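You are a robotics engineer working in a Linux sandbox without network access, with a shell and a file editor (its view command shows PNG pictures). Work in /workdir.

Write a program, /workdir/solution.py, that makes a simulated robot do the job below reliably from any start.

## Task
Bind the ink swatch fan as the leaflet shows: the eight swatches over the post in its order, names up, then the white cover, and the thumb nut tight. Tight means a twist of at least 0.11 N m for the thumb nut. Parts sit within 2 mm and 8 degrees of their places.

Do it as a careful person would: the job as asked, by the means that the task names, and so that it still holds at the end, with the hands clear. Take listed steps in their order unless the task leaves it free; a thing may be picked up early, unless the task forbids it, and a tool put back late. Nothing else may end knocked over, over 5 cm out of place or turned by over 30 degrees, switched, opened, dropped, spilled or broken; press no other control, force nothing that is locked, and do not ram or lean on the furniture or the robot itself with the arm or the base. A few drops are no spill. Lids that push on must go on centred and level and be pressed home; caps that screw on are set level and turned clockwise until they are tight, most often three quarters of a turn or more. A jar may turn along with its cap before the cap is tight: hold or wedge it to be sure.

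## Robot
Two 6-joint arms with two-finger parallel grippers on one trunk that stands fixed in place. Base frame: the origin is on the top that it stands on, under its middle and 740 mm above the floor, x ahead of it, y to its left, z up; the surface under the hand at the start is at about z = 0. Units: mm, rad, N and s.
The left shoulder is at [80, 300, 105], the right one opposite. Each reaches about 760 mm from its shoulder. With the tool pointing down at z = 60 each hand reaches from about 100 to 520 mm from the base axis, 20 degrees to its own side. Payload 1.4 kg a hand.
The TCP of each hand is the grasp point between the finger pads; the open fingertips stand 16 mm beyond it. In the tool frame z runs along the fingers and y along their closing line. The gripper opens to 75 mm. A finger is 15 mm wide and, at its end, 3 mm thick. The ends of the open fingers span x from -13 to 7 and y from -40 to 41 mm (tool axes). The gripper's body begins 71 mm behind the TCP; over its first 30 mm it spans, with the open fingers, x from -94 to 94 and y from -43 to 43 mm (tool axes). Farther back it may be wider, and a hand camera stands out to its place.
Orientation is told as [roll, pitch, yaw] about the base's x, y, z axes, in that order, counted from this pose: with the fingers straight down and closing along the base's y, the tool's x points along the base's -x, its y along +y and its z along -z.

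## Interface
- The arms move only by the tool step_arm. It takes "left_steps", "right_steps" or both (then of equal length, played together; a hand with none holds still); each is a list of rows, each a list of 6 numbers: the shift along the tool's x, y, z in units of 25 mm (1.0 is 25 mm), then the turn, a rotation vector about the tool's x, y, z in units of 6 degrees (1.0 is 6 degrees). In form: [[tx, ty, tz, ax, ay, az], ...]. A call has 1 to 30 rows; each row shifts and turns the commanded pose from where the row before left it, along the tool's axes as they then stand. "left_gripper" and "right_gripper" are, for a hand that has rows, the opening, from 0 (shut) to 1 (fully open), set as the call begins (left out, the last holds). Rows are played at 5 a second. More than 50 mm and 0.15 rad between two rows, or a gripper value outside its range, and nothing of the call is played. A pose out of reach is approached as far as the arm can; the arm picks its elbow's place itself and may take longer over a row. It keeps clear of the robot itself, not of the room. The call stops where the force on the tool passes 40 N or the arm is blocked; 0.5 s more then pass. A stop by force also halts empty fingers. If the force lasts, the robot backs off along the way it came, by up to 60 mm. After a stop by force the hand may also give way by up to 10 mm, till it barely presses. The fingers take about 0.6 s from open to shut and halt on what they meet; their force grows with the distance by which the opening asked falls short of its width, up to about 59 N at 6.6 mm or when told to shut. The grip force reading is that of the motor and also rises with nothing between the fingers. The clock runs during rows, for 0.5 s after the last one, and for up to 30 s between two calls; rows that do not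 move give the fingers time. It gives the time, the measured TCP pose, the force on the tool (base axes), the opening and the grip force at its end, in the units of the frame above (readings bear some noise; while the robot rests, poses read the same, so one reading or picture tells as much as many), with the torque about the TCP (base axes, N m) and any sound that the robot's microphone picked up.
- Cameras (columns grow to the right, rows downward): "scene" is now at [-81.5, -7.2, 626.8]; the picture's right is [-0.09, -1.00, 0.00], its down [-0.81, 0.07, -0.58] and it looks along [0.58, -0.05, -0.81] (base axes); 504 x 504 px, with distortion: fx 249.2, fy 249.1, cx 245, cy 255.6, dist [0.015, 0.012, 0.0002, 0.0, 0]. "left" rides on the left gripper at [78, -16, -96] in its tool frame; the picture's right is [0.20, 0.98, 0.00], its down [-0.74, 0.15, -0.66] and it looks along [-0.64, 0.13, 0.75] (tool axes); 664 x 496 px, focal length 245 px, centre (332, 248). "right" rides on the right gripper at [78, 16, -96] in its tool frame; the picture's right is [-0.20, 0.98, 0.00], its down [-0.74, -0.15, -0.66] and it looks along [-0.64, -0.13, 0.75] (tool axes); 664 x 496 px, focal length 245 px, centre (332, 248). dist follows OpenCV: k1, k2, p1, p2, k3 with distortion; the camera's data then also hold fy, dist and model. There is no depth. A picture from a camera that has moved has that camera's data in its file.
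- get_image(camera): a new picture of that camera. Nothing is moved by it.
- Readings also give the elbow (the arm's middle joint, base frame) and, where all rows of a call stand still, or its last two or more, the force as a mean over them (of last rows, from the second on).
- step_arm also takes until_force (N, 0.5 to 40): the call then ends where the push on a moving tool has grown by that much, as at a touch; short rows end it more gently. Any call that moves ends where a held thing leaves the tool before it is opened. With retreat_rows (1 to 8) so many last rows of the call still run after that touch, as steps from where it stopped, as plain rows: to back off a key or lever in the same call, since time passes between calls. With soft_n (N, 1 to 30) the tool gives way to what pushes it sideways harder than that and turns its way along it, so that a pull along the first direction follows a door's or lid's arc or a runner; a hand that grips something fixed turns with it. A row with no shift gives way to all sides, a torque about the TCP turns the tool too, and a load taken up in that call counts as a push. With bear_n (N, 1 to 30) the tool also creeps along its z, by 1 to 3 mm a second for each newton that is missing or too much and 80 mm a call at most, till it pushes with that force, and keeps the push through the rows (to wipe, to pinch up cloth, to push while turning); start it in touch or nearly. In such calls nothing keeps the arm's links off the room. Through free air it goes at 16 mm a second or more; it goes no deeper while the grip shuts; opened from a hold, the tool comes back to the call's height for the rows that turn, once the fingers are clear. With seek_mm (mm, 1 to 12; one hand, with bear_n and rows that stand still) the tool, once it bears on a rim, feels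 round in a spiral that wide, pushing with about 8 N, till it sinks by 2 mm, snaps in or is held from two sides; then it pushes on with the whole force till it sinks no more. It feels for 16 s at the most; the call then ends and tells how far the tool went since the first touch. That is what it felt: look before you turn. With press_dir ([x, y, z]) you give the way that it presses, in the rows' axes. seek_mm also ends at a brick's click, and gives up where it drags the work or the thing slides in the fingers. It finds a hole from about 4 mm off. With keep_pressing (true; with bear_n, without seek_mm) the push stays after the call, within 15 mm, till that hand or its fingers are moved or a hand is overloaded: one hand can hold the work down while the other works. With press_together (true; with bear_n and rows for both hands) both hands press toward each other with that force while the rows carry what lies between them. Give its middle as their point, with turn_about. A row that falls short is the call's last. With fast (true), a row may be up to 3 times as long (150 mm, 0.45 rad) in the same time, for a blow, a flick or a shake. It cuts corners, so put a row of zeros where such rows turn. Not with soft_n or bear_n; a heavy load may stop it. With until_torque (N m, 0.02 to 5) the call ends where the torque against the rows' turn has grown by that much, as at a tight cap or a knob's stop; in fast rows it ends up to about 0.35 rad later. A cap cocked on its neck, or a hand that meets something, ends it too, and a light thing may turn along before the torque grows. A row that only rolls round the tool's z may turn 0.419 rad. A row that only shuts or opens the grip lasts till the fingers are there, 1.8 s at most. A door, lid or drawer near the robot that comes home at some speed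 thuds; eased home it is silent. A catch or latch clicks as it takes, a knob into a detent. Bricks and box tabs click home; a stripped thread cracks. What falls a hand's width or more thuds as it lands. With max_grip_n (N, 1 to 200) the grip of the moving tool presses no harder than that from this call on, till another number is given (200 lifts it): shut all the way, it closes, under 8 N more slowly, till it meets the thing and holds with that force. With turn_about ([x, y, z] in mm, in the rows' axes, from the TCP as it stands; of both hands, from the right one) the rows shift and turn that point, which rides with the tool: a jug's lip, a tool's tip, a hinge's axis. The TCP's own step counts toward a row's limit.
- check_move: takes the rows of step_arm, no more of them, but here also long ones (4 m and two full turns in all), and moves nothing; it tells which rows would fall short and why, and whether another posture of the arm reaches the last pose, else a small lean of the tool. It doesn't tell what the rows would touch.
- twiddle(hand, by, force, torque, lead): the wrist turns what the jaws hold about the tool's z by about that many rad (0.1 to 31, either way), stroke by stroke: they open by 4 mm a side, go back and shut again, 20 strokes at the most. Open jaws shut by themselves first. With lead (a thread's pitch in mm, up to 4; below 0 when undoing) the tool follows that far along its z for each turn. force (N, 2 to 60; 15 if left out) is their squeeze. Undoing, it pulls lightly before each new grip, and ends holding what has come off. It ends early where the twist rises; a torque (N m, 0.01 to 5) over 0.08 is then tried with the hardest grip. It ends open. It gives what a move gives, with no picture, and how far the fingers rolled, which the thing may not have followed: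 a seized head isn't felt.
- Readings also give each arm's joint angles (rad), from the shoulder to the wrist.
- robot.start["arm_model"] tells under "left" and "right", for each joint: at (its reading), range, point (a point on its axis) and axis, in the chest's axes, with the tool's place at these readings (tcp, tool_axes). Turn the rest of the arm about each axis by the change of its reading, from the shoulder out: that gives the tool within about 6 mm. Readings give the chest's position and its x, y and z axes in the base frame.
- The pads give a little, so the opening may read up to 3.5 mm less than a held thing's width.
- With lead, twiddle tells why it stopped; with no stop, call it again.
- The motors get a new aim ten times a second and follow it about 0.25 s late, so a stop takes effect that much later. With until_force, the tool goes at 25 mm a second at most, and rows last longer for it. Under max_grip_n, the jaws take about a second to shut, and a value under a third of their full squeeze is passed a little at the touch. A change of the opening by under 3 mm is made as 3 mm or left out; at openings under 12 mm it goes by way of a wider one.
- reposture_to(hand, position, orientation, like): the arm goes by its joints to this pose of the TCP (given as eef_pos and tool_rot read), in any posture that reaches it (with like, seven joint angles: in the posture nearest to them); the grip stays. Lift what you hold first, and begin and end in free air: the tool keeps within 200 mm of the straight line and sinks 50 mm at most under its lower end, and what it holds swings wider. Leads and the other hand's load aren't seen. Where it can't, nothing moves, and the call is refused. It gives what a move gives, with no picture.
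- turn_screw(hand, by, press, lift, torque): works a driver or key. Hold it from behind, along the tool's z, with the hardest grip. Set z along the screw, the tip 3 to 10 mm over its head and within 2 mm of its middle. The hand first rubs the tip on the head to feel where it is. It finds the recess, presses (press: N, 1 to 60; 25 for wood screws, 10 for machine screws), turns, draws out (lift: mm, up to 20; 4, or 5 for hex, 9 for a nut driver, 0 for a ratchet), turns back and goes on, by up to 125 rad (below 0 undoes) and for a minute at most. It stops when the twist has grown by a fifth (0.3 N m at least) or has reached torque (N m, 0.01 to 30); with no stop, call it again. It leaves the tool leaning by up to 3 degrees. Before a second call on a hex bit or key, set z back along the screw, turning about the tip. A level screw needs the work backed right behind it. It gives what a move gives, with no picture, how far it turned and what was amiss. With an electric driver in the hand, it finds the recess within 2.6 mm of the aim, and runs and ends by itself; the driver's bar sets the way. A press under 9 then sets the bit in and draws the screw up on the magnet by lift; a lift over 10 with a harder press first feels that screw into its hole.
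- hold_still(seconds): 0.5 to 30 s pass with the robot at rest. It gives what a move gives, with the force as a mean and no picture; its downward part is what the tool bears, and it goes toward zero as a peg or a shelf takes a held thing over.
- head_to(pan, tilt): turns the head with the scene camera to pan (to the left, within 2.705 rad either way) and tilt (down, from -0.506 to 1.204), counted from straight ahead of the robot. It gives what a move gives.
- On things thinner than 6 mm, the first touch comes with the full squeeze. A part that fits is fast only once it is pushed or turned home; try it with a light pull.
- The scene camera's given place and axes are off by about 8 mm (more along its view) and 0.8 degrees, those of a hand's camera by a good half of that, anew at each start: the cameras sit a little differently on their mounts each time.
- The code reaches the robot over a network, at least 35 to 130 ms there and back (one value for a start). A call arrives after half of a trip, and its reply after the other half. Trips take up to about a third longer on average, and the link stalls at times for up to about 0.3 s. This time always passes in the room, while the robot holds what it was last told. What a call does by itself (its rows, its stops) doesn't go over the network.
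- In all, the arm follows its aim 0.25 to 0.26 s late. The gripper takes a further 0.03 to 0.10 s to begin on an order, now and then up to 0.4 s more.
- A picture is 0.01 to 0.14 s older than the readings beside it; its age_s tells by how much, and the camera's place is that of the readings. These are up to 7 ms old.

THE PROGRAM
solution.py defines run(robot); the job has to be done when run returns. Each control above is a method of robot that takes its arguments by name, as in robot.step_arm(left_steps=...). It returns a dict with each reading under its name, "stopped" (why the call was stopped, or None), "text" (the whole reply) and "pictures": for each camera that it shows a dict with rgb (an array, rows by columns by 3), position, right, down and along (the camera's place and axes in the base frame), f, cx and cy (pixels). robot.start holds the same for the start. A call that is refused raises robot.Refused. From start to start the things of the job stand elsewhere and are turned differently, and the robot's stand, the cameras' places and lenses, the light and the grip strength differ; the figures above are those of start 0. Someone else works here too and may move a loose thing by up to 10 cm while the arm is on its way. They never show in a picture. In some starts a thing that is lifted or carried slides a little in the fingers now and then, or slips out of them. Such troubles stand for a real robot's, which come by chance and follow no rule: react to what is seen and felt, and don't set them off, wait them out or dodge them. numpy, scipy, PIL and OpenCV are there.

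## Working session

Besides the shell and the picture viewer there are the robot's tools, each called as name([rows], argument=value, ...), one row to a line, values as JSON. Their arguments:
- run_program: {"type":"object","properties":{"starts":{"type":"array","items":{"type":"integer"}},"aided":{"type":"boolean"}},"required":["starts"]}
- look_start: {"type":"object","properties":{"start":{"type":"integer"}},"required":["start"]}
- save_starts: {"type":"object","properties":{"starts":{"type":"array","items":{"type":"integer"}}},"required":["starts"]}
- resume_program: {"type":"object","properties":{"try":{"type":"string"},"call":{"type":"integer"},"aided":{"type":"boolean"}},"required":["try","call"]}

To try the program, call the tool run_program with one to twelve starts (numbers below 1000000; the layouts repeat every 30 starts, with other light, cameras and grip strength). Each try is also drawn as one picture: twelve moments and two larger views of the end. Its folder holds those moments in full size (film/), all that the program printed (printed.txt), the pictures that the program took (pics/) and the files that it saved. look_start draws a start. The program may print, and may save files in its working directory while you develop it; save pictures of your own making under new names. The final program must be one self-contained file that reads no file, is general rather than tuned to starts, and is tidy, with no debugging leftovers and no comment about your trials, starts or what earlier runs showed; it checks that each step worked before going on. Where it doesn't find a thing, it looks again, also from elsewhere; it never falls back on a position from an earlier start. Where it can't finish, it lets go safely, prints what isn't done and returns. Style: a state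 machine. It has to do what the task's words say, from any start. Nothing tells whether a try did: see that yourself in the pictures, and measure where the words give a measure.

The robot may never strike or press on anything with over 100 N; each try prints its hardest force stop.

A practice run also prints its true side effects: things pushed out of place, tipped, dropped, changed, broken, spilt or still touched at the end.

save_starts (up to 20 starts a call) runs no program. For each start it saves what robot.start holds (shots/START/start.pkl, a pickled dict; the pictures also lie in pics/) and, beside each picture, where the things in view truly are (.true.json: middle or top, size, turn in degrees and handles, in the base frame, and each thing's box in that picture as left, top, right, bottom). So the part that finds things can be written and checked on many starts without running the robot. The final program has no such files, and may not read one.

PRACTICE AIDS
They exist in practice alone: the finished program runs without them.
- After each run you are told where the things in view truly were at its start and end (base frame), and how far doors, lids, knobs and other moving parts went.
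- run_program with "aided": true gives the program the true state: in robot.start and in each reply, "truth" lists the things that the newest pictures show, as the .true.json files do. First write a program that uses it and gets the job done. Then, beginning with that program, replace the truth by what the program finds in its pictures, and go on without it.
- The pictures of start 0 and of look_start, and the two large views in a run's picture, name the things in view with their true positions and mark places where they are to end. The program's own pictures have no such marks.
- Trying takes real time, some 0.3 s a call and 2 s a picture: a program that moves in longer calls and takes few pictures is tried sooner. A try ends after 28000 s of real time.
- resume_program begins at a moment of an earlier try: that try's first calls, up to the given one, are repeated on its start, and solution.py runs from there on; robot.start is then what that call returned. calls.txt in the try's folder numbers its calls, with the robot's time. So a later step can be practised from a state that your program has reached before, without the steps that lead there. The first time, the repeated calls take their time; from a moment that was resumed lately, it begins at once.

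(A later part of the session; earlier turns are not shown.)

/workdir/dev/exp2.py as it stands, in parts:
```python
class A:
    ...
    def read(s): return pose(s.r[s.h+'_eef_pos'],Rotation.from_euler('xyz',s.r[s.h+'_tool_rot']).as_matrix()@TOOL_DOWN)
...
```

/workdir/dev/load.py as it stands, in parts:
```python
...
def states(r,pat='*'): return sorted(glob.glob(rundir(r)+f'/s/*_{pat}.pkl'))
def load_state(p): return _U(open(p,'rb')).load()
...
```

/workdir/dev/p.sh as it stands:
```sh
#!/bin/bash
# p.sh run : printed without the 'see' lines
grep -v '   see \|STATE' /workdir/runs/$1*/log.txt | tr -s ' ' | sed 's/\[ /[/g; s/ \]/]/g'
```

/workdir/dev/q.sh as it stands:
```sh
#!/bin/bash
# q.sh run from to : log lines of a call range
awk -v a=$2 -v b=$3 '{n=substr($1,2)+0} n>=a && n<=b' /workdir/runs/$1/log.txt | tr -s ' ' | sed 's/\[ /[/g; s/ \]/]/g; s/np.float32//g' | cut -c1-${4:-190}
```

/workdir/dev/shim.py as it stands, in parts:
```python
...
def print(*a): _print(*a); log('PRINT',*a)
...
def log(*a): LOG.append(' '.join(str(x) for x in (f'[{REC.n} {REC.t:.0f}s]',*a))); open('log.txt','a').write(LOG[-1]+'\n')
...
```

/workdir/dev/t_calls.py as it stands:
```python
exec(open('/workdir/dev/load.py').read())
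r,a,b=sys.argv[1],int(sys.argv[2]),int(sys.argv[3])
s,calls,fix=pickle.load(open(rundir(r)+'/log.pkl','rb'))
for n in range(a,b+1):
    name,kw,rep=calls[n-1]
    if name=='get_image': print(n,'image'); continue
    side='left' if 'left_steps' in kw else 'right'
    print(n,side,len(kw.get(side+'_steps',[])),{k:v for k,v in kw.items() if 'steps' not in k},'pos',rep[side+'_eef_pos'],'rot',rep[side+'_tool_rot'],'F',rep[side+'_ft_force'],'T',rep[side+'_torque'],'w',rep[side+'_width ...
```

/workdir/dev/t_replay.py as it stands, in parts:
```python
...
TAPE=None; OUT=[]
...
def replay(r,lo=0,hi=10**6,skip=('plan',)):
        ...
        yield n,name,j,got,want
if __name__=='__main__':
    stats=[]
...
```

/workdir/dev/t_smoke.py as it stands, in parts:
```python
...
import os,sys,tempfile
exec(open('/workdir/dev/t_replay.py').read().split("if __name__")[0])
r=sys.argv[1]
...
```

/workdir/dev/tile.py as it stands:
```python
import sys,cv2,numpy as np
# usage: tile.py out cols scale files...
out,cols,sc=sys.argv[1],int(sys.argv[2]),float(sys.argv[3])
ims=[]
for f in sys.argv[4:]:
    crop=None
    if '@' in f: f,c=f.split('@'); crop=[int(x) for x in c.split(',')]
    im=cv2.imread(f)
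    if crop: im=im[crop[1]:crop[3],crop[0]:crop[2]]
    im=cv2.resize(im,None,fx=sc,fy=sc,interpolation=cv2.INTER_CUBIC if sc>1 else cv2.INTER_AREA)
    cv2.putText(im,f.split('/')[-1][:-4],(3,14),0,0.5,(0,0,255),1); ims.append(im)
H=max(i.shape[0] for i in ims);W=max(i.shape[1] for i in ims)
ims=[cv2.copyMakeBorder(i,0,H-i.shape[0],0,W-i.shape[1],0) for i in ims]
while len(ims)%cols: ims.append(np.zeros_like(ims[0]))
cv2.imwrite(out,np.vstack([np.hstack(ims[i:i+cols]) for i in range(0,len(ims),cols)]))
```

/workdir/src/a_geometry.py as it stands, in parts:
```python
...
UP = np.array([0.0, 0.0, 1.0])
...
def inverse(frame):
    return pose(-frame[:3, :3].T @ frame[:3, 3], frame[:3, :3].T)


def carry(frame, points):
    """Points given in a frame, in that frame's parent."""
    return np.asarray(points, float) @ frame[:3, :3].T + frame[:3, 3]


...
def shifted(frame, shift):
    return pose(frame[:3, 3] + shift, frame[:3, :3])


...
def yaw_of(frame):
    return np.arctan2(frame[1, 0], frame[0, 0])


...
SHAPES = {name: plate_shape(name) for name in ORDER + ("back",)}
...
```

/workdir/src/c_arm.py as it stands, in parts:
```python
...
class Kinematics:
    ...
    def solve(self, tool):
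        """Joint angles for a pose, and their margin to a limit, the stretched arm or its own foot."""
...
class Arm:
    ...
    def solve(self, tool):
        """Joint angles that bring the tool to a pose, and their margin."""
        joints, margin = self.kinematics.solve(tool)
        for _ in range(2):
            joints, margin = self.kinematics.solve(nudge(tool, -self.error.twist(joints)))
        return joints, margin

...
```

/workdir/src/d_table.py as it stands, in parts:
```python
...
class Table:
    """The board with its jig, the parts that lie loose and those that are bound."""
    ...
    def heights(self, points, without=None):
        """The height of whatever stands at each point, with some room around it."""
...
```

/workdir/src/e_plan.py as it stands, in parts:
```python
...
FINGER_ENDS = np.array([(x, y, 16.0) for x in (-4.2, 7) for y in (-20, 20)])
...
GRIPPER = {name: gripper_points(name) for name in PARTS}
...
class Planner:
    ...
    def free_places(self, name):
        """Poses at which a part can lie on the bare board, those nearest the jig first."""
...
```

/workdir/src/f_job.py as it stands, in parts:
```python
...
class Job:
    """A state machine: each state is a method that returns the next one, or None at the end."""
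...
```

View /workdir/view/t.png

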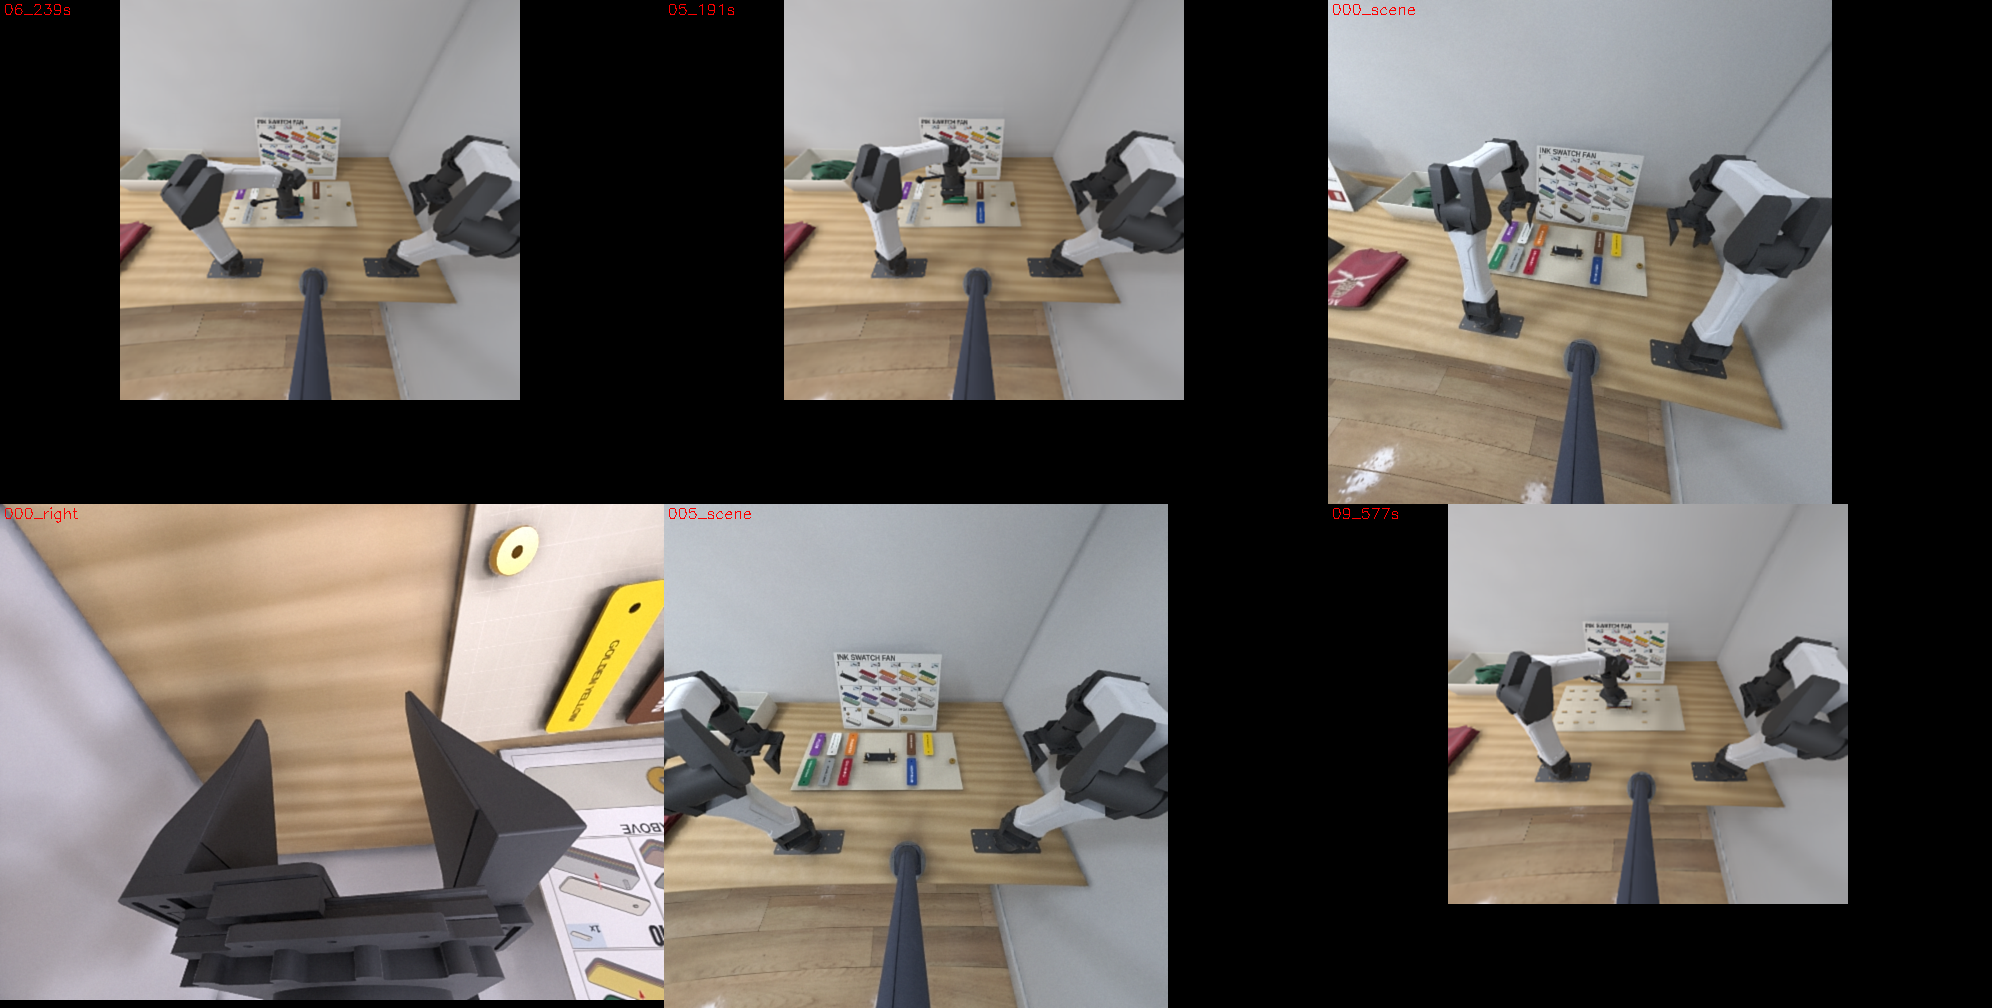

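```bash
cd /workdir && for r in 017_start1 017_start4 017_start5 017_start8 019_start7 019_start10 019_start11 019_start13 019_start14 019_start16 019_start17 019_start19; do echo == $r; grep 'stroke\|\] nut ' runs/$r/log.txt | tail -6 | tr -s ' ' | sed 's/\[ /[/g; s/ \]/]/g' | cut -d']' -f2- | tr '\n' '|' | sed 's/ nut True//g; s/stroke//g; s/ idle/ i/g'; echo; done; grep -h "TEXT\|SOUND" runs/019_start*/log.txt | cut -d']' -f2- | sort | uniq -c | sort -rn | head; python3 - <<'EOF'
import pickle,glob,collections,re
c=collections.Counter()
for f in glob.glob('/workdir/runs/019_start*/log.pkl'):
    s,calls,fix=pickle.load(open(f,'rb'))
    for n,(name,kw,r) in enumerate(calls):
        for l in r.get('text','').split('\n'):
            if l and not l.startswith(('left_','right_','chest','head','time')): c[re.sub(r'[-\d.]+','#',l)[:150]]+=1
for k,v in c.most_common(20): print(v,k)
EOF
```

```text
== 017_start1
  3.6 [-0.01, 0.07, 0.08, 0.03, 0.06] 22.8 [-0.58 1.66 15.41] i 0.07| 0.5 [1.07 -0.8 0.43]|  3.6 [0.08, 0.04, 0.06, 0.1, 0.09] 22.8 [0.01 1.99 14.13] i 0.07| -0.5 [1.04 -1.04 1.77]|  3.6 [0.25, 0.36] 22.5 [0.86 -0.57 14.31] i 0.07| -1.0 [1.3 0.91 0.65]|
== 017_start4
  3.6 [0.02, 0.08, 0.03, 0.04, 0.06] 22.4 [1.48 0.57 9.72] i 0.06| -1.2 [0.58 -0.55 0.31]|  3.6 [0.02, 0.09, 0.03, 0.03, 0.13] 22.8 [0.47 0.12 10.9] i 0.06| -1.8 [0.72 0.36 -0.9]|  3.6 [0.25, 0.27] 22.4 [4.01 -1.68 9.08] i 0.06| -2.4 [0.62 0.59 -1.36]|
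== 017_start5
  3.61 [0.11, 0.05, 0.12, 0.06, 0.04] 22.7 [0.63 -0.09 10.94] i 0.06| 0.4 [-0.54 0.32 -0.53]|  3.6 [0.08, 0.06, 0.06, 0.04, 0.1] 23.0 [0.6 -0.04 10.81] i 0.06| -0.2 [-1.38 -0.15 0.17]|  3.6 [0.35, 0.33] 22.7 [2.58 -1.39 12.21] i 0.06| -0.7 [-0.59 0.27 -0.65]|
== 017_start8
 0.1 [-1.28 -1.27 -1.26]|  3.6 [0.06, 0.07, 0.05, 0.1, 0.12] 22.3 [-0.03 0.58 10.08] i 0.06| -0.5 [-0.16 -0.44 0.51]| -0.8 [0.96 1.8 1.86]|  3.6 [0.2, 0.23, 0.27] 22.6 [2.89 3.57 12.72] i 0.06| -0.7 [-0.6 1.52 0.38]|
== 019_start7
  3.6 [0.05, 0.08, 0.06, 0.07, 0.07] 22.7 [-0.18 0.43 11.5] i 0.07500000000000001| -0.8 [0.34 -0.38 0.63]|  3.61 [0.08, 0.06, 0.08, 0.14, 0.14] 22.9 [-0.01 0.94 11.62] i 0.07500000000000001| -1.3 [0.58 0.05 0.17]|  3.61 [0.29, 0.4] 22.9 [0.97 -1.13 11.36] i 0.07500000000000001| -1.8 [-0.63 0.79 -2.59]|
== 019_start10
  3.6 [0.07, 0.06, 0.08, 0.08, 0.06] 22.3 [1.27 0.81 13.76] i 0.07| 0.2 [0.83 0.27 1.68]|  3.6 [0.06, 0.11, 0.09, 0.06, 0.08] 22.6 [0.83 0.81 12.89] i 0.07| -0.2 [0.83 -0.04 -0.88]|  3.6 [0.27, 0.29] 22.3 [1.17 0.24 12.39] i 0.07| -0.5 [0.28 -0.48 0.75]|
== 019_start11
  3.6 [0.07, 0.06, 0.05, 0.07, 0.06] 22.6 [-0.05 1.48 13.87] i 0.055| 0.5 [0.12 -0.07 0.68]|  3.6 [0.02, 0.07, 0.07, 0.03, 0.1] 23.0 [0.45 0.19 11.99] i 0.055| 0.4 [0.44 1.05 -0.87]|  3.6 [0.24, 0.48] 22.4 [2.01 0.54 13.45] i 0.055| -0.4 [0.3 0.44 1.42]|
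== 019_start13
  3.6 [0.04, 0.07, 0.06, 0.08, 0.04] 22.6 [1.16 0.68 14.41] i 0.06| 0.7 [-0.93 -2.05 -1.01]|  3.6 [0.06, 0.03, 0.07, 0.01, 0.1] 22.6 [2.91 1.84 11.59] i 0.06| 0.1 [0.01 -1.5 1.74]|  3.6 [0.26, 0.32] 22.9 [1.12 -0.48 13.65] i 0.06| -0.2 [-0.54 -0.76 -1.17]|
== 019_start14
  3.6 [0.06, 0.04, 0.03, 0.09, 0.05] 22.5 [0.35 0.79 10.34] i 0.06| -0.3 [-1.16 -0.21 -0.26]|  3.6 [0.08, 0.09, 0.02, 0.08, 0.16] 22.9 [-0.26 -0.09 10.28] i 0.06| -1.0 [0.06 0.94 -0.69]|  3.6 [0.23, 0.33] 22.9 [2.4 -0.85 10.26] i 0.06| -1.3 [0.45 1.17 0.64]|
== 019_start16
  3.6 [0.08, 0.08, 0.05, 0.03, 0.09] 22.8 [0.28 -0.1 13.96] i 0.07| -0.0 [0.72 -0.17 0.94]|  3.6 [0.09, 0.1, 0.07, 0.06, 0.14] 22.8 [0.57 0.56 13.28] i 0.07| -0.7 [0.36 -0.54 1.37]|  3.6 [0.38, 0.34] 22.8 [3.78 -1.12 13.12] i 0.07| -0.9 [0.14 -1.02 0.1]|
== 019_start17
  3.6 [0.12, 0.12, 0.08, 0.06, 0.06] 22.9 [0.12 0.41 13.95] i 0.08| 0.6 [1.22 0.97 1.07]|  3.6 [0.05, 0.05, 0.1, 0.06, 0.09] 22.9 [-0.1 0.3 11.87] i 0.08| -0.0 [-1.17 -1.79 -0.56]|  3.61 [0.21, 0.23, 0.22, 0.25, 0.48] 22.4 [-2.41 -0.41 11.7] i 0.08| -0.3 [0.6 0.03 -0.87]|
== 019_start19
  3.6 [0.1, 0.07, 0.09, 0.07, 0.07] 22.6 [-0.35 0.35 12.52] i 0.07500000000000001| -1.3 [1.2 0.58 1.92]|  3.6 [0.03, 0.08, 0.08, 0.08, 0.18] 22.6 [-0.38 0.22 11.51] i 0.07500000000000001| -1.8 [0.92 0.42 0.33]|  3.6 [0.35, 0.33] 22.9 [0.88 -1.47 10.01] i 0.07500000000000001| -2.0 [0.84 0.01 0.86]|
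     12  TEXT head_to []
2669 left joints allow a turn about the tool's z of: [#, #]
1448 taken
828 right joints allow a turn about the tool's z of: [#, #]
211 stops so far: #
69 the right forearm leant on something, up to # N
9 stopped in row # (left hand): the held thing left the tool; the commanded pose is now the measured one
2 stopped in row # (right hand): the arm was blocked (forearm on something outside); the commanded pose is now the measured one
1 left hand out of reach, approached as far as the arm can: row # (row #: the arm can't take that pose from this posture; short by # mm and # rad)
```

```bash
cd /workdir && python3 - <<'EOF'
import pickle,glob,collections,re
for f in sorted(glob.glob('/workdir/runs/01[79]_start*/log.pkl')):
    s,calls,fix=pickle.load(open(f,'rb'))
    out=[]
    for n,(name,kw,r) in enumerate(calls):
        for l in r.get('text','').split('\n'):
            if 'leant' in l or 'out of reach' in l: out.append((n+1,l[:160]))
    if out: print(f,len(out),out[:3],out[-1])
EOF
python3 dev/t_calls.py 019_start0 334 340 q | cut -c1-260
```

```text
/workdir/runs/019_start16/log.pkl 69 [(3, 'the right forearm leant on something, up to 18 N'), (5, 'the right forearm leant on something, up to 14 N'), (11, 'the right forearm leant on something, up to 22 N')] (272, 'the right forearm leant on something, up to 19 N')
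/workdir/runs/019_start7/log.pkl 1 [(404, "left hand out of reach, approached as far as the arm can: row 1 (row 1: the arm can't take that pose from this posture; short by 0.0 mm and 0.052 rad)")] (404, "left hand out of reach, approached as far as the arm can: row 1 (row 1: the arm can't take that pose from this posture; short by 0.0 mm and 0.052 rad)")
334 left 8 {} pos [324.1, -38.1, 61.7] rot [-0.018, -0.248, -1.534] F [-0.1, 1.2, 0.8] T [-0.02, 0.03, -0.01] w 37.4 22.9 elbow [162.9, 169.1, 324.2] q [0.906, 0.59, 0.0, 1.293, 1.066, 1.412, -0.614] 
335 left 8 {} pos [324.9, -37.7, 57.5] rot [-0.019, -0.238, -1.532] F [-2.7, 3.3, -0.2] T [-0.02, -0.02, 0.02] w 37.4 22.6 elbow [165.1, 167.1, 323.1] q [0.904, 0.6, 0.0, 1.292, 1.068, 1.415, -0.616] 
336 left 8 {} pos [324.7, -38.4, 58.9] rot [-0.016, -0.239, -1.536] F [0.2, 2.3, -0.7] T [-0.02, 0.05, -0.05] w 37.4 23.0 elbow [164.1, 167.0, 323.1] q [0.906, 0.599, 0.0, 1.29, 1.068, 1.417, -0.618] 
337 left 12 {} pos [324.9, -39.3, 55.6] rot [-0.016, -0.245, -1.536] F [0.9, 0.3, 4.0] T [0.07, 0.04, -0.04] w 37.4 22.7 elbow [164.1, 167.0, 323.1] q [0.908, 0.599, 0.0, 1.304, 1.051, 1.415, -0.616] 
338 image
339 left 2 {} pos [325.8, -38.8, 55.7] rot [-0.016, -0.248, -1.536] F [1.7, -1.6, 3.8] T [0.08, 0.02, 0.02] w 37.4 22.7 elbow [163.8, 167.9, 323.1] q [0.904, 0.597, 0.0, 1.306, 1.047, 1.414, -0.618] 
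340 left 3 {'left_gripper': 1.0} pos [327.0, -40.5, 55.4] rot [-0.009, -0.255, -1.539] F [1.2, -2.6, 1.4] T [0.07, 0.03, 0.06] w 74.5 0.0 elbow [163.8, 167.9, 323.1] q [0.904, 0.597, 0.0, 1.307, 1.037, 1.414, -0.62] 
```

```bash
cd /workdir && cat > dev/x2.py <<'EOF'
exec(open('/workdir/dev/load.py').read())
j=load_state(states('019_start0','give_up')[0]); arm=j.arm; P=j.planner
print(arm.held.frame, arm.lag)
pl=P.free_places('cover'); print(len(pl))
rows=[]
for place in pl:
    tool=place@inverse(arm.held.frame)
    pts=carry(shifted(tool,5*UP),GRIPPER['cover']); room=(pts[:,2]-j.table.heights(pts,'cover'))
    rows.append((arm.solve(tool)[1],room.min(),*place[:2,3],np.degrees(yaw_of(place)),carry(tool,FINGER_ENDS)[:,2].min()))
rows=np.array(rows); print(rows[np.argsort(-rows[:,0])][:8]); print((rows[:,0]>0.1).sum(), rows[rows[:,0]>0.1][:,1].max())
EOF
python3 dev/x2.py
```

```text
[[  0.96   0.01  -0.29 -38.91]
 [  0.01  -1.    -0.    -0.34]
 [ -0.29  -0.    -0.96  19.66]
 [  0.     0.     0.     1.  ]] [-0.01  0.   -0.01  0.02 -0.01 -0.01]
476
[[  0.71  -1.99 207.38 -45.19 104.6    3.02]
 [  0.71  -1.99 217.38 -45.26 119.6    3.02]
 [  0.7   -1.99 217.38 -45.26 104.6    3.02]
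 [  0.7   -1.99 207.38 -45.19  89.6    3.02]
 [  0.7   -1.99 227.38 -45.33 119.6    3.02]
 [  0.69 -11.14 318.08  54.03  89.6    3.02]
 [  0.69  -1.99 227.38 -45.33 104.6    3.02]
 [  0.69  -1.99 227.38 -45.33 134.6    3.02]]
192 -1.9890807956135497
```

```bash
cd /workdir && for r in runs/019_start*; do echo "$r: $(grep -c 'STATE search' $r/log.txt) searches; touches $(grep -c '\] touch' $r/log.txt); $(grep 'refit' $r/log.txt | python3 -c "
import sys,re
o=[]
for l in sys.stdin:
    m=re.findall(r'\[([^\]]*)\]',l); v=[float(x) for x in m[-1].split()]
    if max(map(abs,v[:3]))>6 or 'False' in l: o.append(m[0].split()[0]+':'+l.split()[3]+('' if 'True' in l else '!')+str([round(x) for x in v]).replace(' ',''))
print(' '.join(o[:9]))")"; done; for s in 0 11 13; do n=$(grep -m1 STOPPED runs/019_start$s/log.txt | cut -c2-4); dev/p.sh 019_start$s | awk -v a=$n '{n=substr($1,2)+0} n>=a-3 && n<=a+22' | cut -c1-130 | grep -v PRINT; done; dev/p.sh 019_start17 | grep 'plan\|touch' | cut -c1-110
```

```text
runs/019_start0: 1 searches; touches 22; 13:grey[4,4,-9,0,0,0] 49:cover[-6,-2,10,0,0,0]
runs/019_start10: 0 searches; touches 10; 50:orange[-20,22,0,0,0,-1]
runs/019_start11: 1 searches; touches 11; 63:orange[5,-3,-9,0,0,0]
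runs/019_start12: 0 searches; touches 10; 
runs/019_start13: 1 searches; touches 11; 
runs/019_start14: 0 searches; touches 12; 8:nut[-3,4,9,0,0,-3] 69:nut[3,-5,-9,0,0,-1]
runs/019_start15: 0 searches; touches 10; 8:nut![4,2,-3,-12,16,0] 70:nut![9,3,-10,0,0,0] 206:nut[-7,4,-1,-17,-11,0] 208:nut![-1,2,-2,-14,0,0] 210:nut![-6,4,-1,-17,-12,0] 212:nut![-1,2,-2,-16,0,0] 282:nut![6,-5,-5,-3,10,0] 284:nut![-3,0,0,-3,-3,-2] 286:nut![-4,1,-2,-15,-8,-1]
runs/019_start16: 0 searches; touches 11; 
runs/019_start17: 0 searches; touches 27; 8:nut[2,5,9,0,0,-4] 53:orange![-3,-20,9,0,0,-1] 57:orange[-12,-11,-6,-4,-12,-1] 59:orange[-2,-26,6,4,12,1] 85:nut[6,-8,-9,0,0,-2] 378:nut[-1,6,0,0,0,2]
runs/019_start19: 1 searches; touches 10; 46:brown[2,-8,-6,-2,2,-2] 181:brown[2,-9,-7,-2,2,-2] 292:nut![-1,0,-1,3,-4,0] 295:nut![4,-2,0,0,0,0] 297:nut![-3,2,4,4,-4,0] 299:nut![0,-10,9,0,0,0]
runs/019_start7: 0 searches; touches 10; 275:nut![1,0,-10,0,0,-1]
runs/019_start9: 1 searches; touches 6; 6:nut![1,-10,0,0,0,1] 182:nut[15,-9,0,0,0,5] 188:blue[8,0,-9,0,0,-1]
[19 42s] grip 1 37.4 22.4 [-0.3 -0.9 1.8 -0.1 0.3 0.2]
[20 44s] STOPPED step_arm stopped in row 4 (left hand): the held thing left the tool; the commanded pose is now the measured one
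[25 54s] find red 0.33 [249.1 40.03]
[25 54s] find cover 0.0 [377.1 170.03]
[27 60s] refit cover [71 73 22 24] True [-2.8 -3.2 -0. -0. 0. -0.3]
[27 60s] refit red [96 96 24 24] True [-1.3 0.4 -0. 0. 0. -0.7]
[27 60s] plan red left -15 40.0 None
[35 79s] grip 1 37.4 22.3 [-0.4 -0.4 -1. -0. -0. 0.]
[37 81s] in hand [-40.02 0.29 22.29]
[42 92s] touch [-0.41 0.66 -7.62] aim [0. 0. 0.] 0.5 [0.4, -0.4, 0.6] [-39.75 0.15 21.98]
[53 104s] grip 1 37.2 22.6 [-2.3 0.9 1.1 0.1 0.1 0.1]
[55 106s] in hand [-40.84 0.41 14.87]
[56 107s] STOPPED step_arm stopped in row 4 (left hand): the held thing left the tool; the commanded pose is now the measured one
[61 115s] find orange 0.78 [178.87 -96.44]
[63 121s] refit orange [96 96 24 24] True [4.8 -3.2 -9.2 0. -0. -0.]
[63 121s] plan orange left 0 40.0 None
[70 138s] grip 1 37.2 21.4 [-1.3 -0.4 1. -0.1 -0. 0.1]
[72 140s] in hand [-39.26 0.58 14.99]
[77 148s] touch [-0.42 -0.99 0.85] aim [0. 0. 0.] 0.7 [2.1, -5.7, 3.6] [-39.19 0.49 15.7]
[288 510s] grip 1 37.4 22.6 [0.4 -1. 0.2 -0. 0.1 0.1]
[290 512s] in hand [-39.66 0.46 16.4]
[291 514s] STOPPED step_arm stopped in row 4 (left hand): the held thing left the tool; the commanded pose is now the measured one
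[296 521s] find cover 0.78 [382.51 160.01]
[298 527s] refit cover [96 96 24 24] True [-0.4 0.2 0. -0. -0. 0.4]
[298 527s] plan cover left -8 40.0 None
[304 536s] grip 1 37.4 23.1 [-0.1 0.2 -0.9 0.4 -0.1 0.]
[306 538s] in hand [-40.2 -0.15 15.21]
[311 549s] touch [-0.17 -0.19 -6.64] aim [0. 0. 0.] 0.4 [1.2, -0.8, 2.3] [-40.07 -0.12 15.17]
[313 550s] lowered [-0.13 -0.15] [-0.1 -0.2 5.5 0.5 -0. 0.] [0.4, -0.5, 1.6]
[13 29s] plan red left -8 40.0 None
[26 54s] touch [-0.76 -0.48 -7.71] aim [0. 0. 0.] 0.2 [0.4, 0.3, 2.2] [-40.99 -0.22 16.06]
[31 59s] plan orange right -29 0 (array([242.25, -92.54, 12.]), 90)
[50 93s] plan orange left -8 40.0 None
[59 118s] plan orange left -8 40.0 None
[73 148s] touch [-0.92 -0.93 1.08] aim [0. 0. 0.] 0.7 [0.8, -1.6, 4.7] [-38.54 0.31 21.73]
[77 157s] touch [-1.13 0.33 -6.55] aim [-0.11 0.56 0.65] 0.1 [1.2, 0.6, 1.8] [-38.67 0.36 21.96]
[82 162s] plan yellow right 0 0 (array([232.25, -92.48, 12.]), 120)
[97 188s] plan yellow left -8 40.0 None
[111 220s] touch [-0.36 -0.09 -5.31] aim [0. 0. 0.] 0.2 [0.8, -0.2, 0.5] [-37.84 0.12 21.]
[116 224s] plan green left -8 40.0 None
[129 250s] touch [0.24 0.66 -0.14] aim [0. 0. 0.] 0.7 [0.2, 1.1, 2.7] [-41.07 0.24 17.43]
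[133 259s] touch [-0.83 0. -5.47] aim [0.02 -0.08 -0.09] 0.2 [1.0, 0.2, 0.4] [-41.18 0.25 17.52]
[138 263s] plan blue right 0 0 (array([242.25, -92.54, 12.]), 90)
[153 290s] plan blue left -8 40.0 None
[169 320s] touch [-1.05 -0.7 -9.26] aim [0. 0. 0.] 0.4 [2.1, -1.3, 0.7] [-39.68 0.09 21.95]
[174 325s] plan purple left 0 0 (array([232.25, -92.48, 12.]), 45)
[188 349s] plan purple left -8 40.0 None
[202 375s] touch [-0.07 0.85 -4.61] aim [0. 0. 0.] 0.4 [2.5, -3.0, 0.5] [-39.17 0.38 20.85]
[207 380s] plan brown right 0 35 (array([232.25, -92.48, 12.]), 120)
[222 407s] plan brown left -8 40.0 None
[238 443s] touch [-1.11 0.48 -5.17] aim [0. 0. 0.] 0.3 [0.3, -0.7, 0.3] [-39.43 0.61 21.41]
[243 447s] plan grey right -29 0 (array([242.25, -92.54, 12.]), 90)
[264 484s] plan grey left -8 40.0 None
[281 517s] touch [-1.19 1.76 -10.92] aim [0. 0. 0.] 0.5 [0.8, -1.4, 0.4] [-37.59 0.35 21.32]
[286 521s] plan cover left -8 40.0 None
[301 549s] touch [0.82 -1.24 0.84] aim [0. 0. 0.] 0.5 [2.5, -3.0, 5.7] [-41.91 -0.46 15.56]
[305 558s] touch [-0.38 -0.12 -5.85] aim [-0.09 0.45 0.51] 0.2 [-0.3, 1.2, 0.0] [-41.86 -0.45 15.52]
[310 561s] plan nut right 0 0 None
[325 589s] touch [-0.78 0.27 -0.95] aim [0. 0. 0.] 0.3 [3.1, 2.5, 6.4] [-0.37 -0.12 6.05]
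[329 597s] touch [0.05 0.34 -0.74] aim [0.34 0.21 -0.57] 0.2 [2.1, 1.7, 5.3] [-0.3 -0.11 5.92]
[332 602s] touch [-0.13 0.39 -0.73] aim [0.39 0.25 -0.67] 0.1 [3.7, 1.7, 6.3] [-0.29 -0.1 5.9]
[337 611s] touch [-0.2 -0.44 -0.77] aim [0.41 0.26 -0.71] 0.1 [2.8, 2.1, 7.0] [-0.3 -0.09 5.92]
[340 617s] touch [-0.75 0.96 -0.91] aim [0.19 0.23 -0.75] 0.1 [3.2, 2.6, 6.1] [-0.26 -0.07 5.88]
[345 626s] touch [-0.41 -0.51 -0.78] aim [0.79 0.12 -0.84] 0.3 [4.3, 4.4, 8.2] [-0.21 -0.11 5.81]
[348 632s] touch [-0.95 0.96 -0.54] aim [0.35 0.71 -0.8] 0.4 [3.9, 2.9, 6.6] [-0.1 -0.1 5.64]
[351 637s] touch [-1.29 0.44 -0.74] aim [0.15 -0.21 -0.65] 0.1 [3.7, 2.3, 6.5] [-0.23 -0.07 5.78]
[354 642s] touch [-0.21 0.13 -0.95] aim [0.94 0.45 -0.7] 0.1 [5.5, 3.6, 7.6] [-0.2 -0.11 5.76]
[358 650s] touch [-0.97 2. -0.57] aim [-0.07 0.55 -0.85] 0.1 [3.8, 2.3, 6.2] [-0.16 -0.12 5.68]
[362 658s] touch [-0.09 0.74 -0.45] aim [0.68 -0.35 -0.68] 0.2 [2.5, 1.8, 6.1] [-0.09 -0.09 5.61]
[365 663s] touch [0.05 1.27 -0.22] aim [0.53 0.87 -0.54] 0.2 [1.6, 0.9, 6.0] [-0.01 -0.13 5.45]
[369 670s] touch [0.33 -0.23 -0.34] aim [-0.44 -0.25 -0.35] 0.0 [4.0, 1.9, 6.8] [-0.02 -0.11 5.43]
[372 676s] touch [1.02 0.76 -0.43] aim [0.97 -0.04 -0.34] 0.3 [3.8, 2.9, 5.7] [-0.04 -0.09 5.48]
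[378 685s] plan nut left 0 0 None
[395 720s] touch [-0.41 -0.67 -3.29] aim [0. 0. 0.] 0.5 [3.4, -4.9, 1.8] [0.04 -0.01 5.6]
```

```bash
cd /workdir && python3 dev/tile.py view/t.png 3 2.4 runs/019_start17/o/332.jpg@540,370,800,620 runs/019_start17/o/372.jpg@540,370,800,620 runs/019_start17/o/395.jpg@540,370,800,620; dev/q.sh 019_start17 318 333 170;  dev/q.sh 019_start17 391 395 170; dev/q.sh 019_start19 290 310 170 | grep -v find
```

```text
[319 577s] see r [0.4 -0.4 0.3 -0. -0. 0.] n2 [46 46] boa46/46 (array([49, 62, 26, 26]), np.float64(1.0)) 
[319 577s] in hand [-0.65 -0.19 6.35]
[319 577s] STATE thread nut
[321 582s] see r [1.4 0.6 -1.5 0.2 -0.2 0.] n1 [158 197] boa62/73 blo25/35 cov71/89 (array([50, 62, 26, 26]), np.float64(1.0)) 
[325 589s] see r [0.1 0.6 0.3 -0.1 -0.1 0.] n1 [154 172] boa60/60 blo29/35 cov65/77 (array([53, 62, 25, 26]), np.float64(1.0)) 
[325 589s] touch [-0.78 0.27 -0.95] aim [0. 0. 0.] 0.3 [3.1, 2.5, 6.4] [-0.37 -0.12 6.05]
[329 597s] see r [-0. -0.3 0. 0. 0. 0.] n1 [147 172] boa54/60 blo27/35 cov66/77 (array([52, 62, 26, 26]), np.float64(1.0)) 
[329 597s] touch [0.05 0.34 -0.74] aim [0.34 0.21 -0.57] 0.2 [2.1, 1.7, 5.3] [-0.3 -0.11 5.92]
[332 602s] see r [0.2 -0.3 0.1 0. -0. 0.] n1 [145 173] boa56/61 blo27/35 cov62/77 (array([53, 62, 26, 26]), np.float64(1.0)) 
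[332 602s] touch [-0.13 0.39 -0.73] aim [0.39 0.25 -0.67] 0.1 [3.7, 1.7, 6.3] [-0.29 -0.1 5.9]
[391 713s] see l [-0.4 -0.5 0.3 0. -0.1 0.1] n1 [190 204] boa79/79 blo55/67 cov56/58 (array([54, 62, 24, 26]), np.float64(1.0)) 
[395 720s] see l [-0.2 0.2 0.1 -0. -0. -0.1] n1 [163 192] boa65/65 blo54/67 cov44/60 (array([55, 62, 23, 26]), np.float64(1.0)) 
[395 720s] touch [-0.41 -0.67 -3.29] aim [0. 0. 0.] 0.5 [3.4, -4.9, 1.8] [0.04 -0.01 5.6]
[395 720s] STATE start_nut nut
[292 534s] refit nut [14 62 2 26] False [-0.8 0.3 -1.2 3.4 -4.3 0.1]
[292 534s] brass 0.02 251 [247.59 45.54 21.36]
[292 534s] see l [0.7 -0. -0.8 -0.1 0.4 0.1] n2 [154 222] boa36/36 blo30/38 cov80/86 nut8/62 
[293 536s] STATE locate nut
[295 541s] refit nut [6 62 0 26] False [3.6 -2.4 0. -0. 0. -0.]
[295 541s] brass 0.01 265 [243.52 62.11 15.48]
[295 541s] see l [-0.1 0.2 0.5 0.2 -0.1 -0.] n1 [231 251] boa91/91 blo52/64 cov88/96 
[297 546s] refit nut [11 62 3 26] False [-2.9 1.6 4.3 3.7 -4. -0.1]
[297 546s] brass 0.01 264 [257.13 40.47 22.64]
[297 546s] see l [-0. 1.3 0.4 -0.1 0. -0.] n1 [170 198] boa92/107 blo8/9 cov70/82 
[299 552s] refit nut [5 62 0 26] False [0.4 -10.3 9.2 -0. 0. -0.]
[299 552s] brass 0.0 253 [257.78 54.83 18.44]
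[299 552s] see l [-0.7 -0. -0.6 0.2 -0.1 0.] n1 [237 279] boa101/101 blo40/68 cov96/110 
[299 552s] STATE search nut
[301 557s] STATE locate nut
[303 563s] refit nut [60 62 25 26] True [5.3 2. -0. 0. -0. 0.1]
[303 563s] see r [0.2 -1.2 0.1 -0.2 -0.2 -0.2] n1 [134 143] boa47/48 blo42/47 cov45/48 
[303 563s] STATE plan nut
[303 563s] plan nut left 0 0 None
[303 563s] STATE pick nut
[306 575s] see l [1.6 0.8 -0. -0.1 0.3 0.1] n1 [147 153] boa44/44 blo16/20 cov27/27 nut60/62 
[308 577s] see l [-0.1 -1.3 0. -0. -0. -0.] n1 [117 123] boa25/25 blo20/20 cov19/20 nut53/58 
[310 580s] see l [0.1 0.1 0. -0. 0. 0.] n1 [118 128] boa26/26 blo19/20 cov19/20 nut54/62 
```

View /workdir/view/t.png

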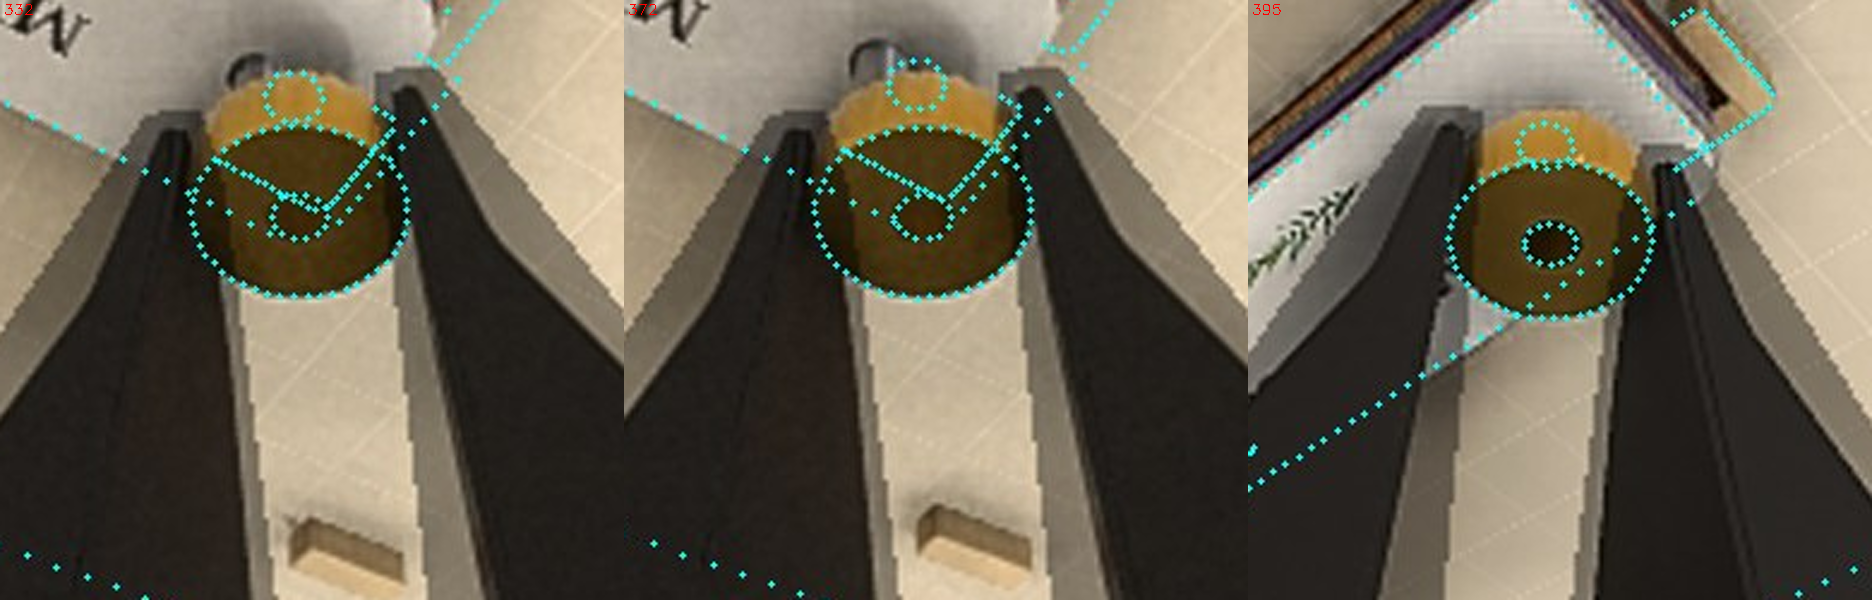

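```bash
cd /workdir && python3 dev/tile.py view/t.png 2 0.78 runs/019_start17/o/319.jpg runs/019_start17/o/321.jpg runs/019_start17/o/332.jpg $(ls runs/019_start17/o/31[0-7].jpg | tail -1); dev/q.sh 019_start17 309 321 170
```

```text
[309 561s] STATE confirm cover
[310 561s] see l [0.1 -0.2 -0. -0.1 0.1 0.] n2 [165 248] boa67/67 blo50/71 gre48/110 
[310 561s] accept {'cover': array([100, 110, 23, 24])} 1.0 False [-0.17 -0.79 0.01] [-0. -0. -0.21]
[310 561s] bound [-0.2 -0.8 19. 0. 0. -0.2]
[310 561s] STATE locate nut
[310 561s] STATE plan nut
[310 561s] plan nut right 0 0 None
[310 561s] STATE pick nut
[313 570s] see r [-4.6 -5.4 3.2 0.5 -0.2 -0.1] n2 [117 117] boa61/61 nut56/56 
[315 572s] see r [-0.4 -0.1 0.3 0. 0.1 0.] n1 [106 112] boa50/50 nut56/62 
[317 575s] grip 1 22.9 21.1 [-1.2 0.5 -1.2 -0.1 0.4 -0.1]
[319 577s] see r [0.4 -0.4 0.3 -0. -0. 0.] n2 [46 46] boa46/46 (array([49, 62, 26, 26]), np.float64(1.0)) 
[319 577s] in hand [-0.65 -0.19 6.35]
[319 577s] STATE thread nut
[321 582s] see r [1.4 0.6 -1.5 0.2 -0.2 0.] n1 [158 197] boa62/73 blo25/35 cov71/89 (array([50, 62, 26, 26]), np.float64(1.0)) 
```

View /workdir/view/t.png

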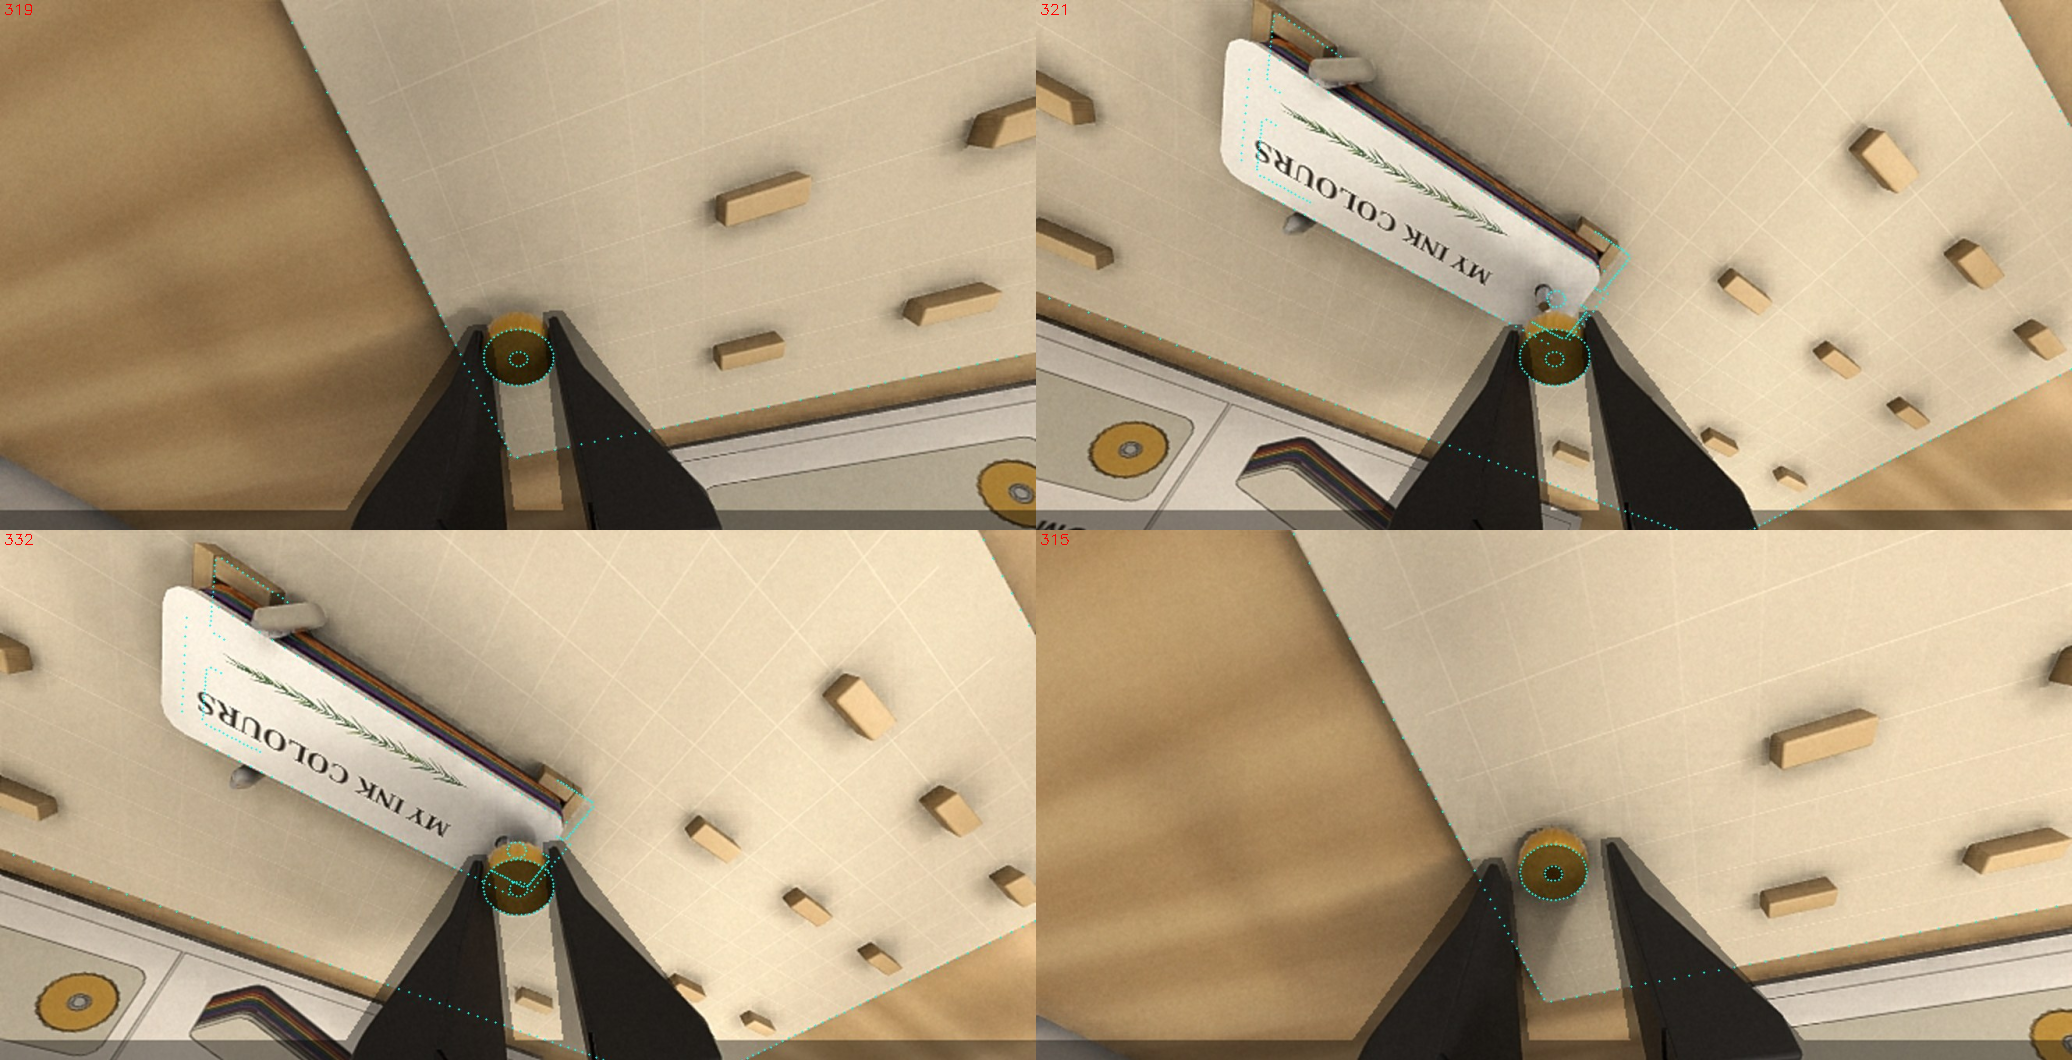

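```bash
cd /workdir && cp -r src dev/src_019 && cat > dev/t_dump.py <<'EOF'
# dumps the inputs of every observe call of some runs
exec(open('/workdir/dev/t_replay.py').read().split("if __name__")[0])
import io
class _P(pickle.Pickler):
    def persistent_id(s,o):
        if isinstance(o,Tape): return 'REC'
        if isinstance(o,(type,np.ndarray)):
            for k,v in globals().items():
                if v is o and (isinstance(o,np.ndarray) or o.__module__=='__main__'): return k
        for k,v in SHAPES.items():
            if v is o: return 'S:'+k
_obs=Table.observe
def observe(self,arm):
    b=io.BytesIO(); _P(b).dump((self,arm)); CASES.append((TAPE.n+1,STATE[0],b.getvalue())); return _obs(self,arm)
Table.observe=observe
_step=Job.step; STATE=[0]
def step(self,state): STATE[0]=state.__name__; return _step(self,state)
Job.step=step
os.makedirs('/workdir/dev/cases',exist_ok=True)
for r in sys.argv[1].split(','):
    CASES=[]
    for _ in replay(r,skip=('plan','survey','search')): pass
    pickle.dump(CASES,open(f'/workdir/dev/cases/{r}.pkl','wb')); print(r,len(CASES),flush=True)
EOF
(python3 dev/t_dump.py 019_start0,019_start7,019_start9,019_start15,019_start10,019_start11 > dev/o1.txt 2>&1 &
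python3 dev/t_dump.py 019_start12,019_start13,019_start14,019_start16,019_start17,019_start19 > dev/o2.txt 2>&1; wait); cat dev/o1.txt dev/o2.txt
```

```text
pick: stopped in row 4 (left hand): the held thing left the tool; the commanded pose is now the measured one
Not done: these parts are not on the post: cover, nut
019_start0 112
The fan is bound and its nut is tight.
019_start7 116
thread: stopped in row 10 (left hand): the held thing left the tool; the commanded pose is now the measured one
Not done: these parts are not on the post: blue, purple, brown, grey, cover, nut
019_start9 72
turn_nut: stopped in row 6 (left hand): the held thing left the tool; the commanded pose is now the measured one
turn_nut: stopped in row 6 (left hand): the held thing left the tool; the commanded pose is now the measured one
The fan is bound and its nut is tight.
019_start15 126
The fan is bound and its nut is tight.
019_start10 120
thread: stopped in row 4 (left hand): the held thing left the tool; the commanded pose is now the measured one
The fan is bound and its nut is tight.
019_start11 120
turn_nut: stopped in row 6 (left hand): the held thing left the tool; the commanded pose is now the measured one
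turn_nut: stopped in row 6 (left hand): the held thing left the tool; the commanded pose is now the measured one
turn_nut: stopped in row 6 (left hand): the held thing left the tool; the commanded pose is now the measured one
The fan is bound and its nut is tight.
019_start12 130
thread: stopped in row 4 (left hand): the held thing left the tool; the commanded pose is now the measured one
The fan is bound and its nut is tight.
019_start13 129
The fan is bound and its nut is tight.
019_start14 122
pick: stopped in row 18 (right hand): the arm was blocked (forearm on something outside); the commanded pose is now the measured one
pick: stopped in row 19 (right hand): the arm was blocked (forearm on something outside); the commanded pose is now the measured one
The fan is bound and its nut is tight.
019_start16 113
The fan is bound and its nut is tight.
019_start17 147
The fan is bound and its nut is tight.
019_start19 125
```

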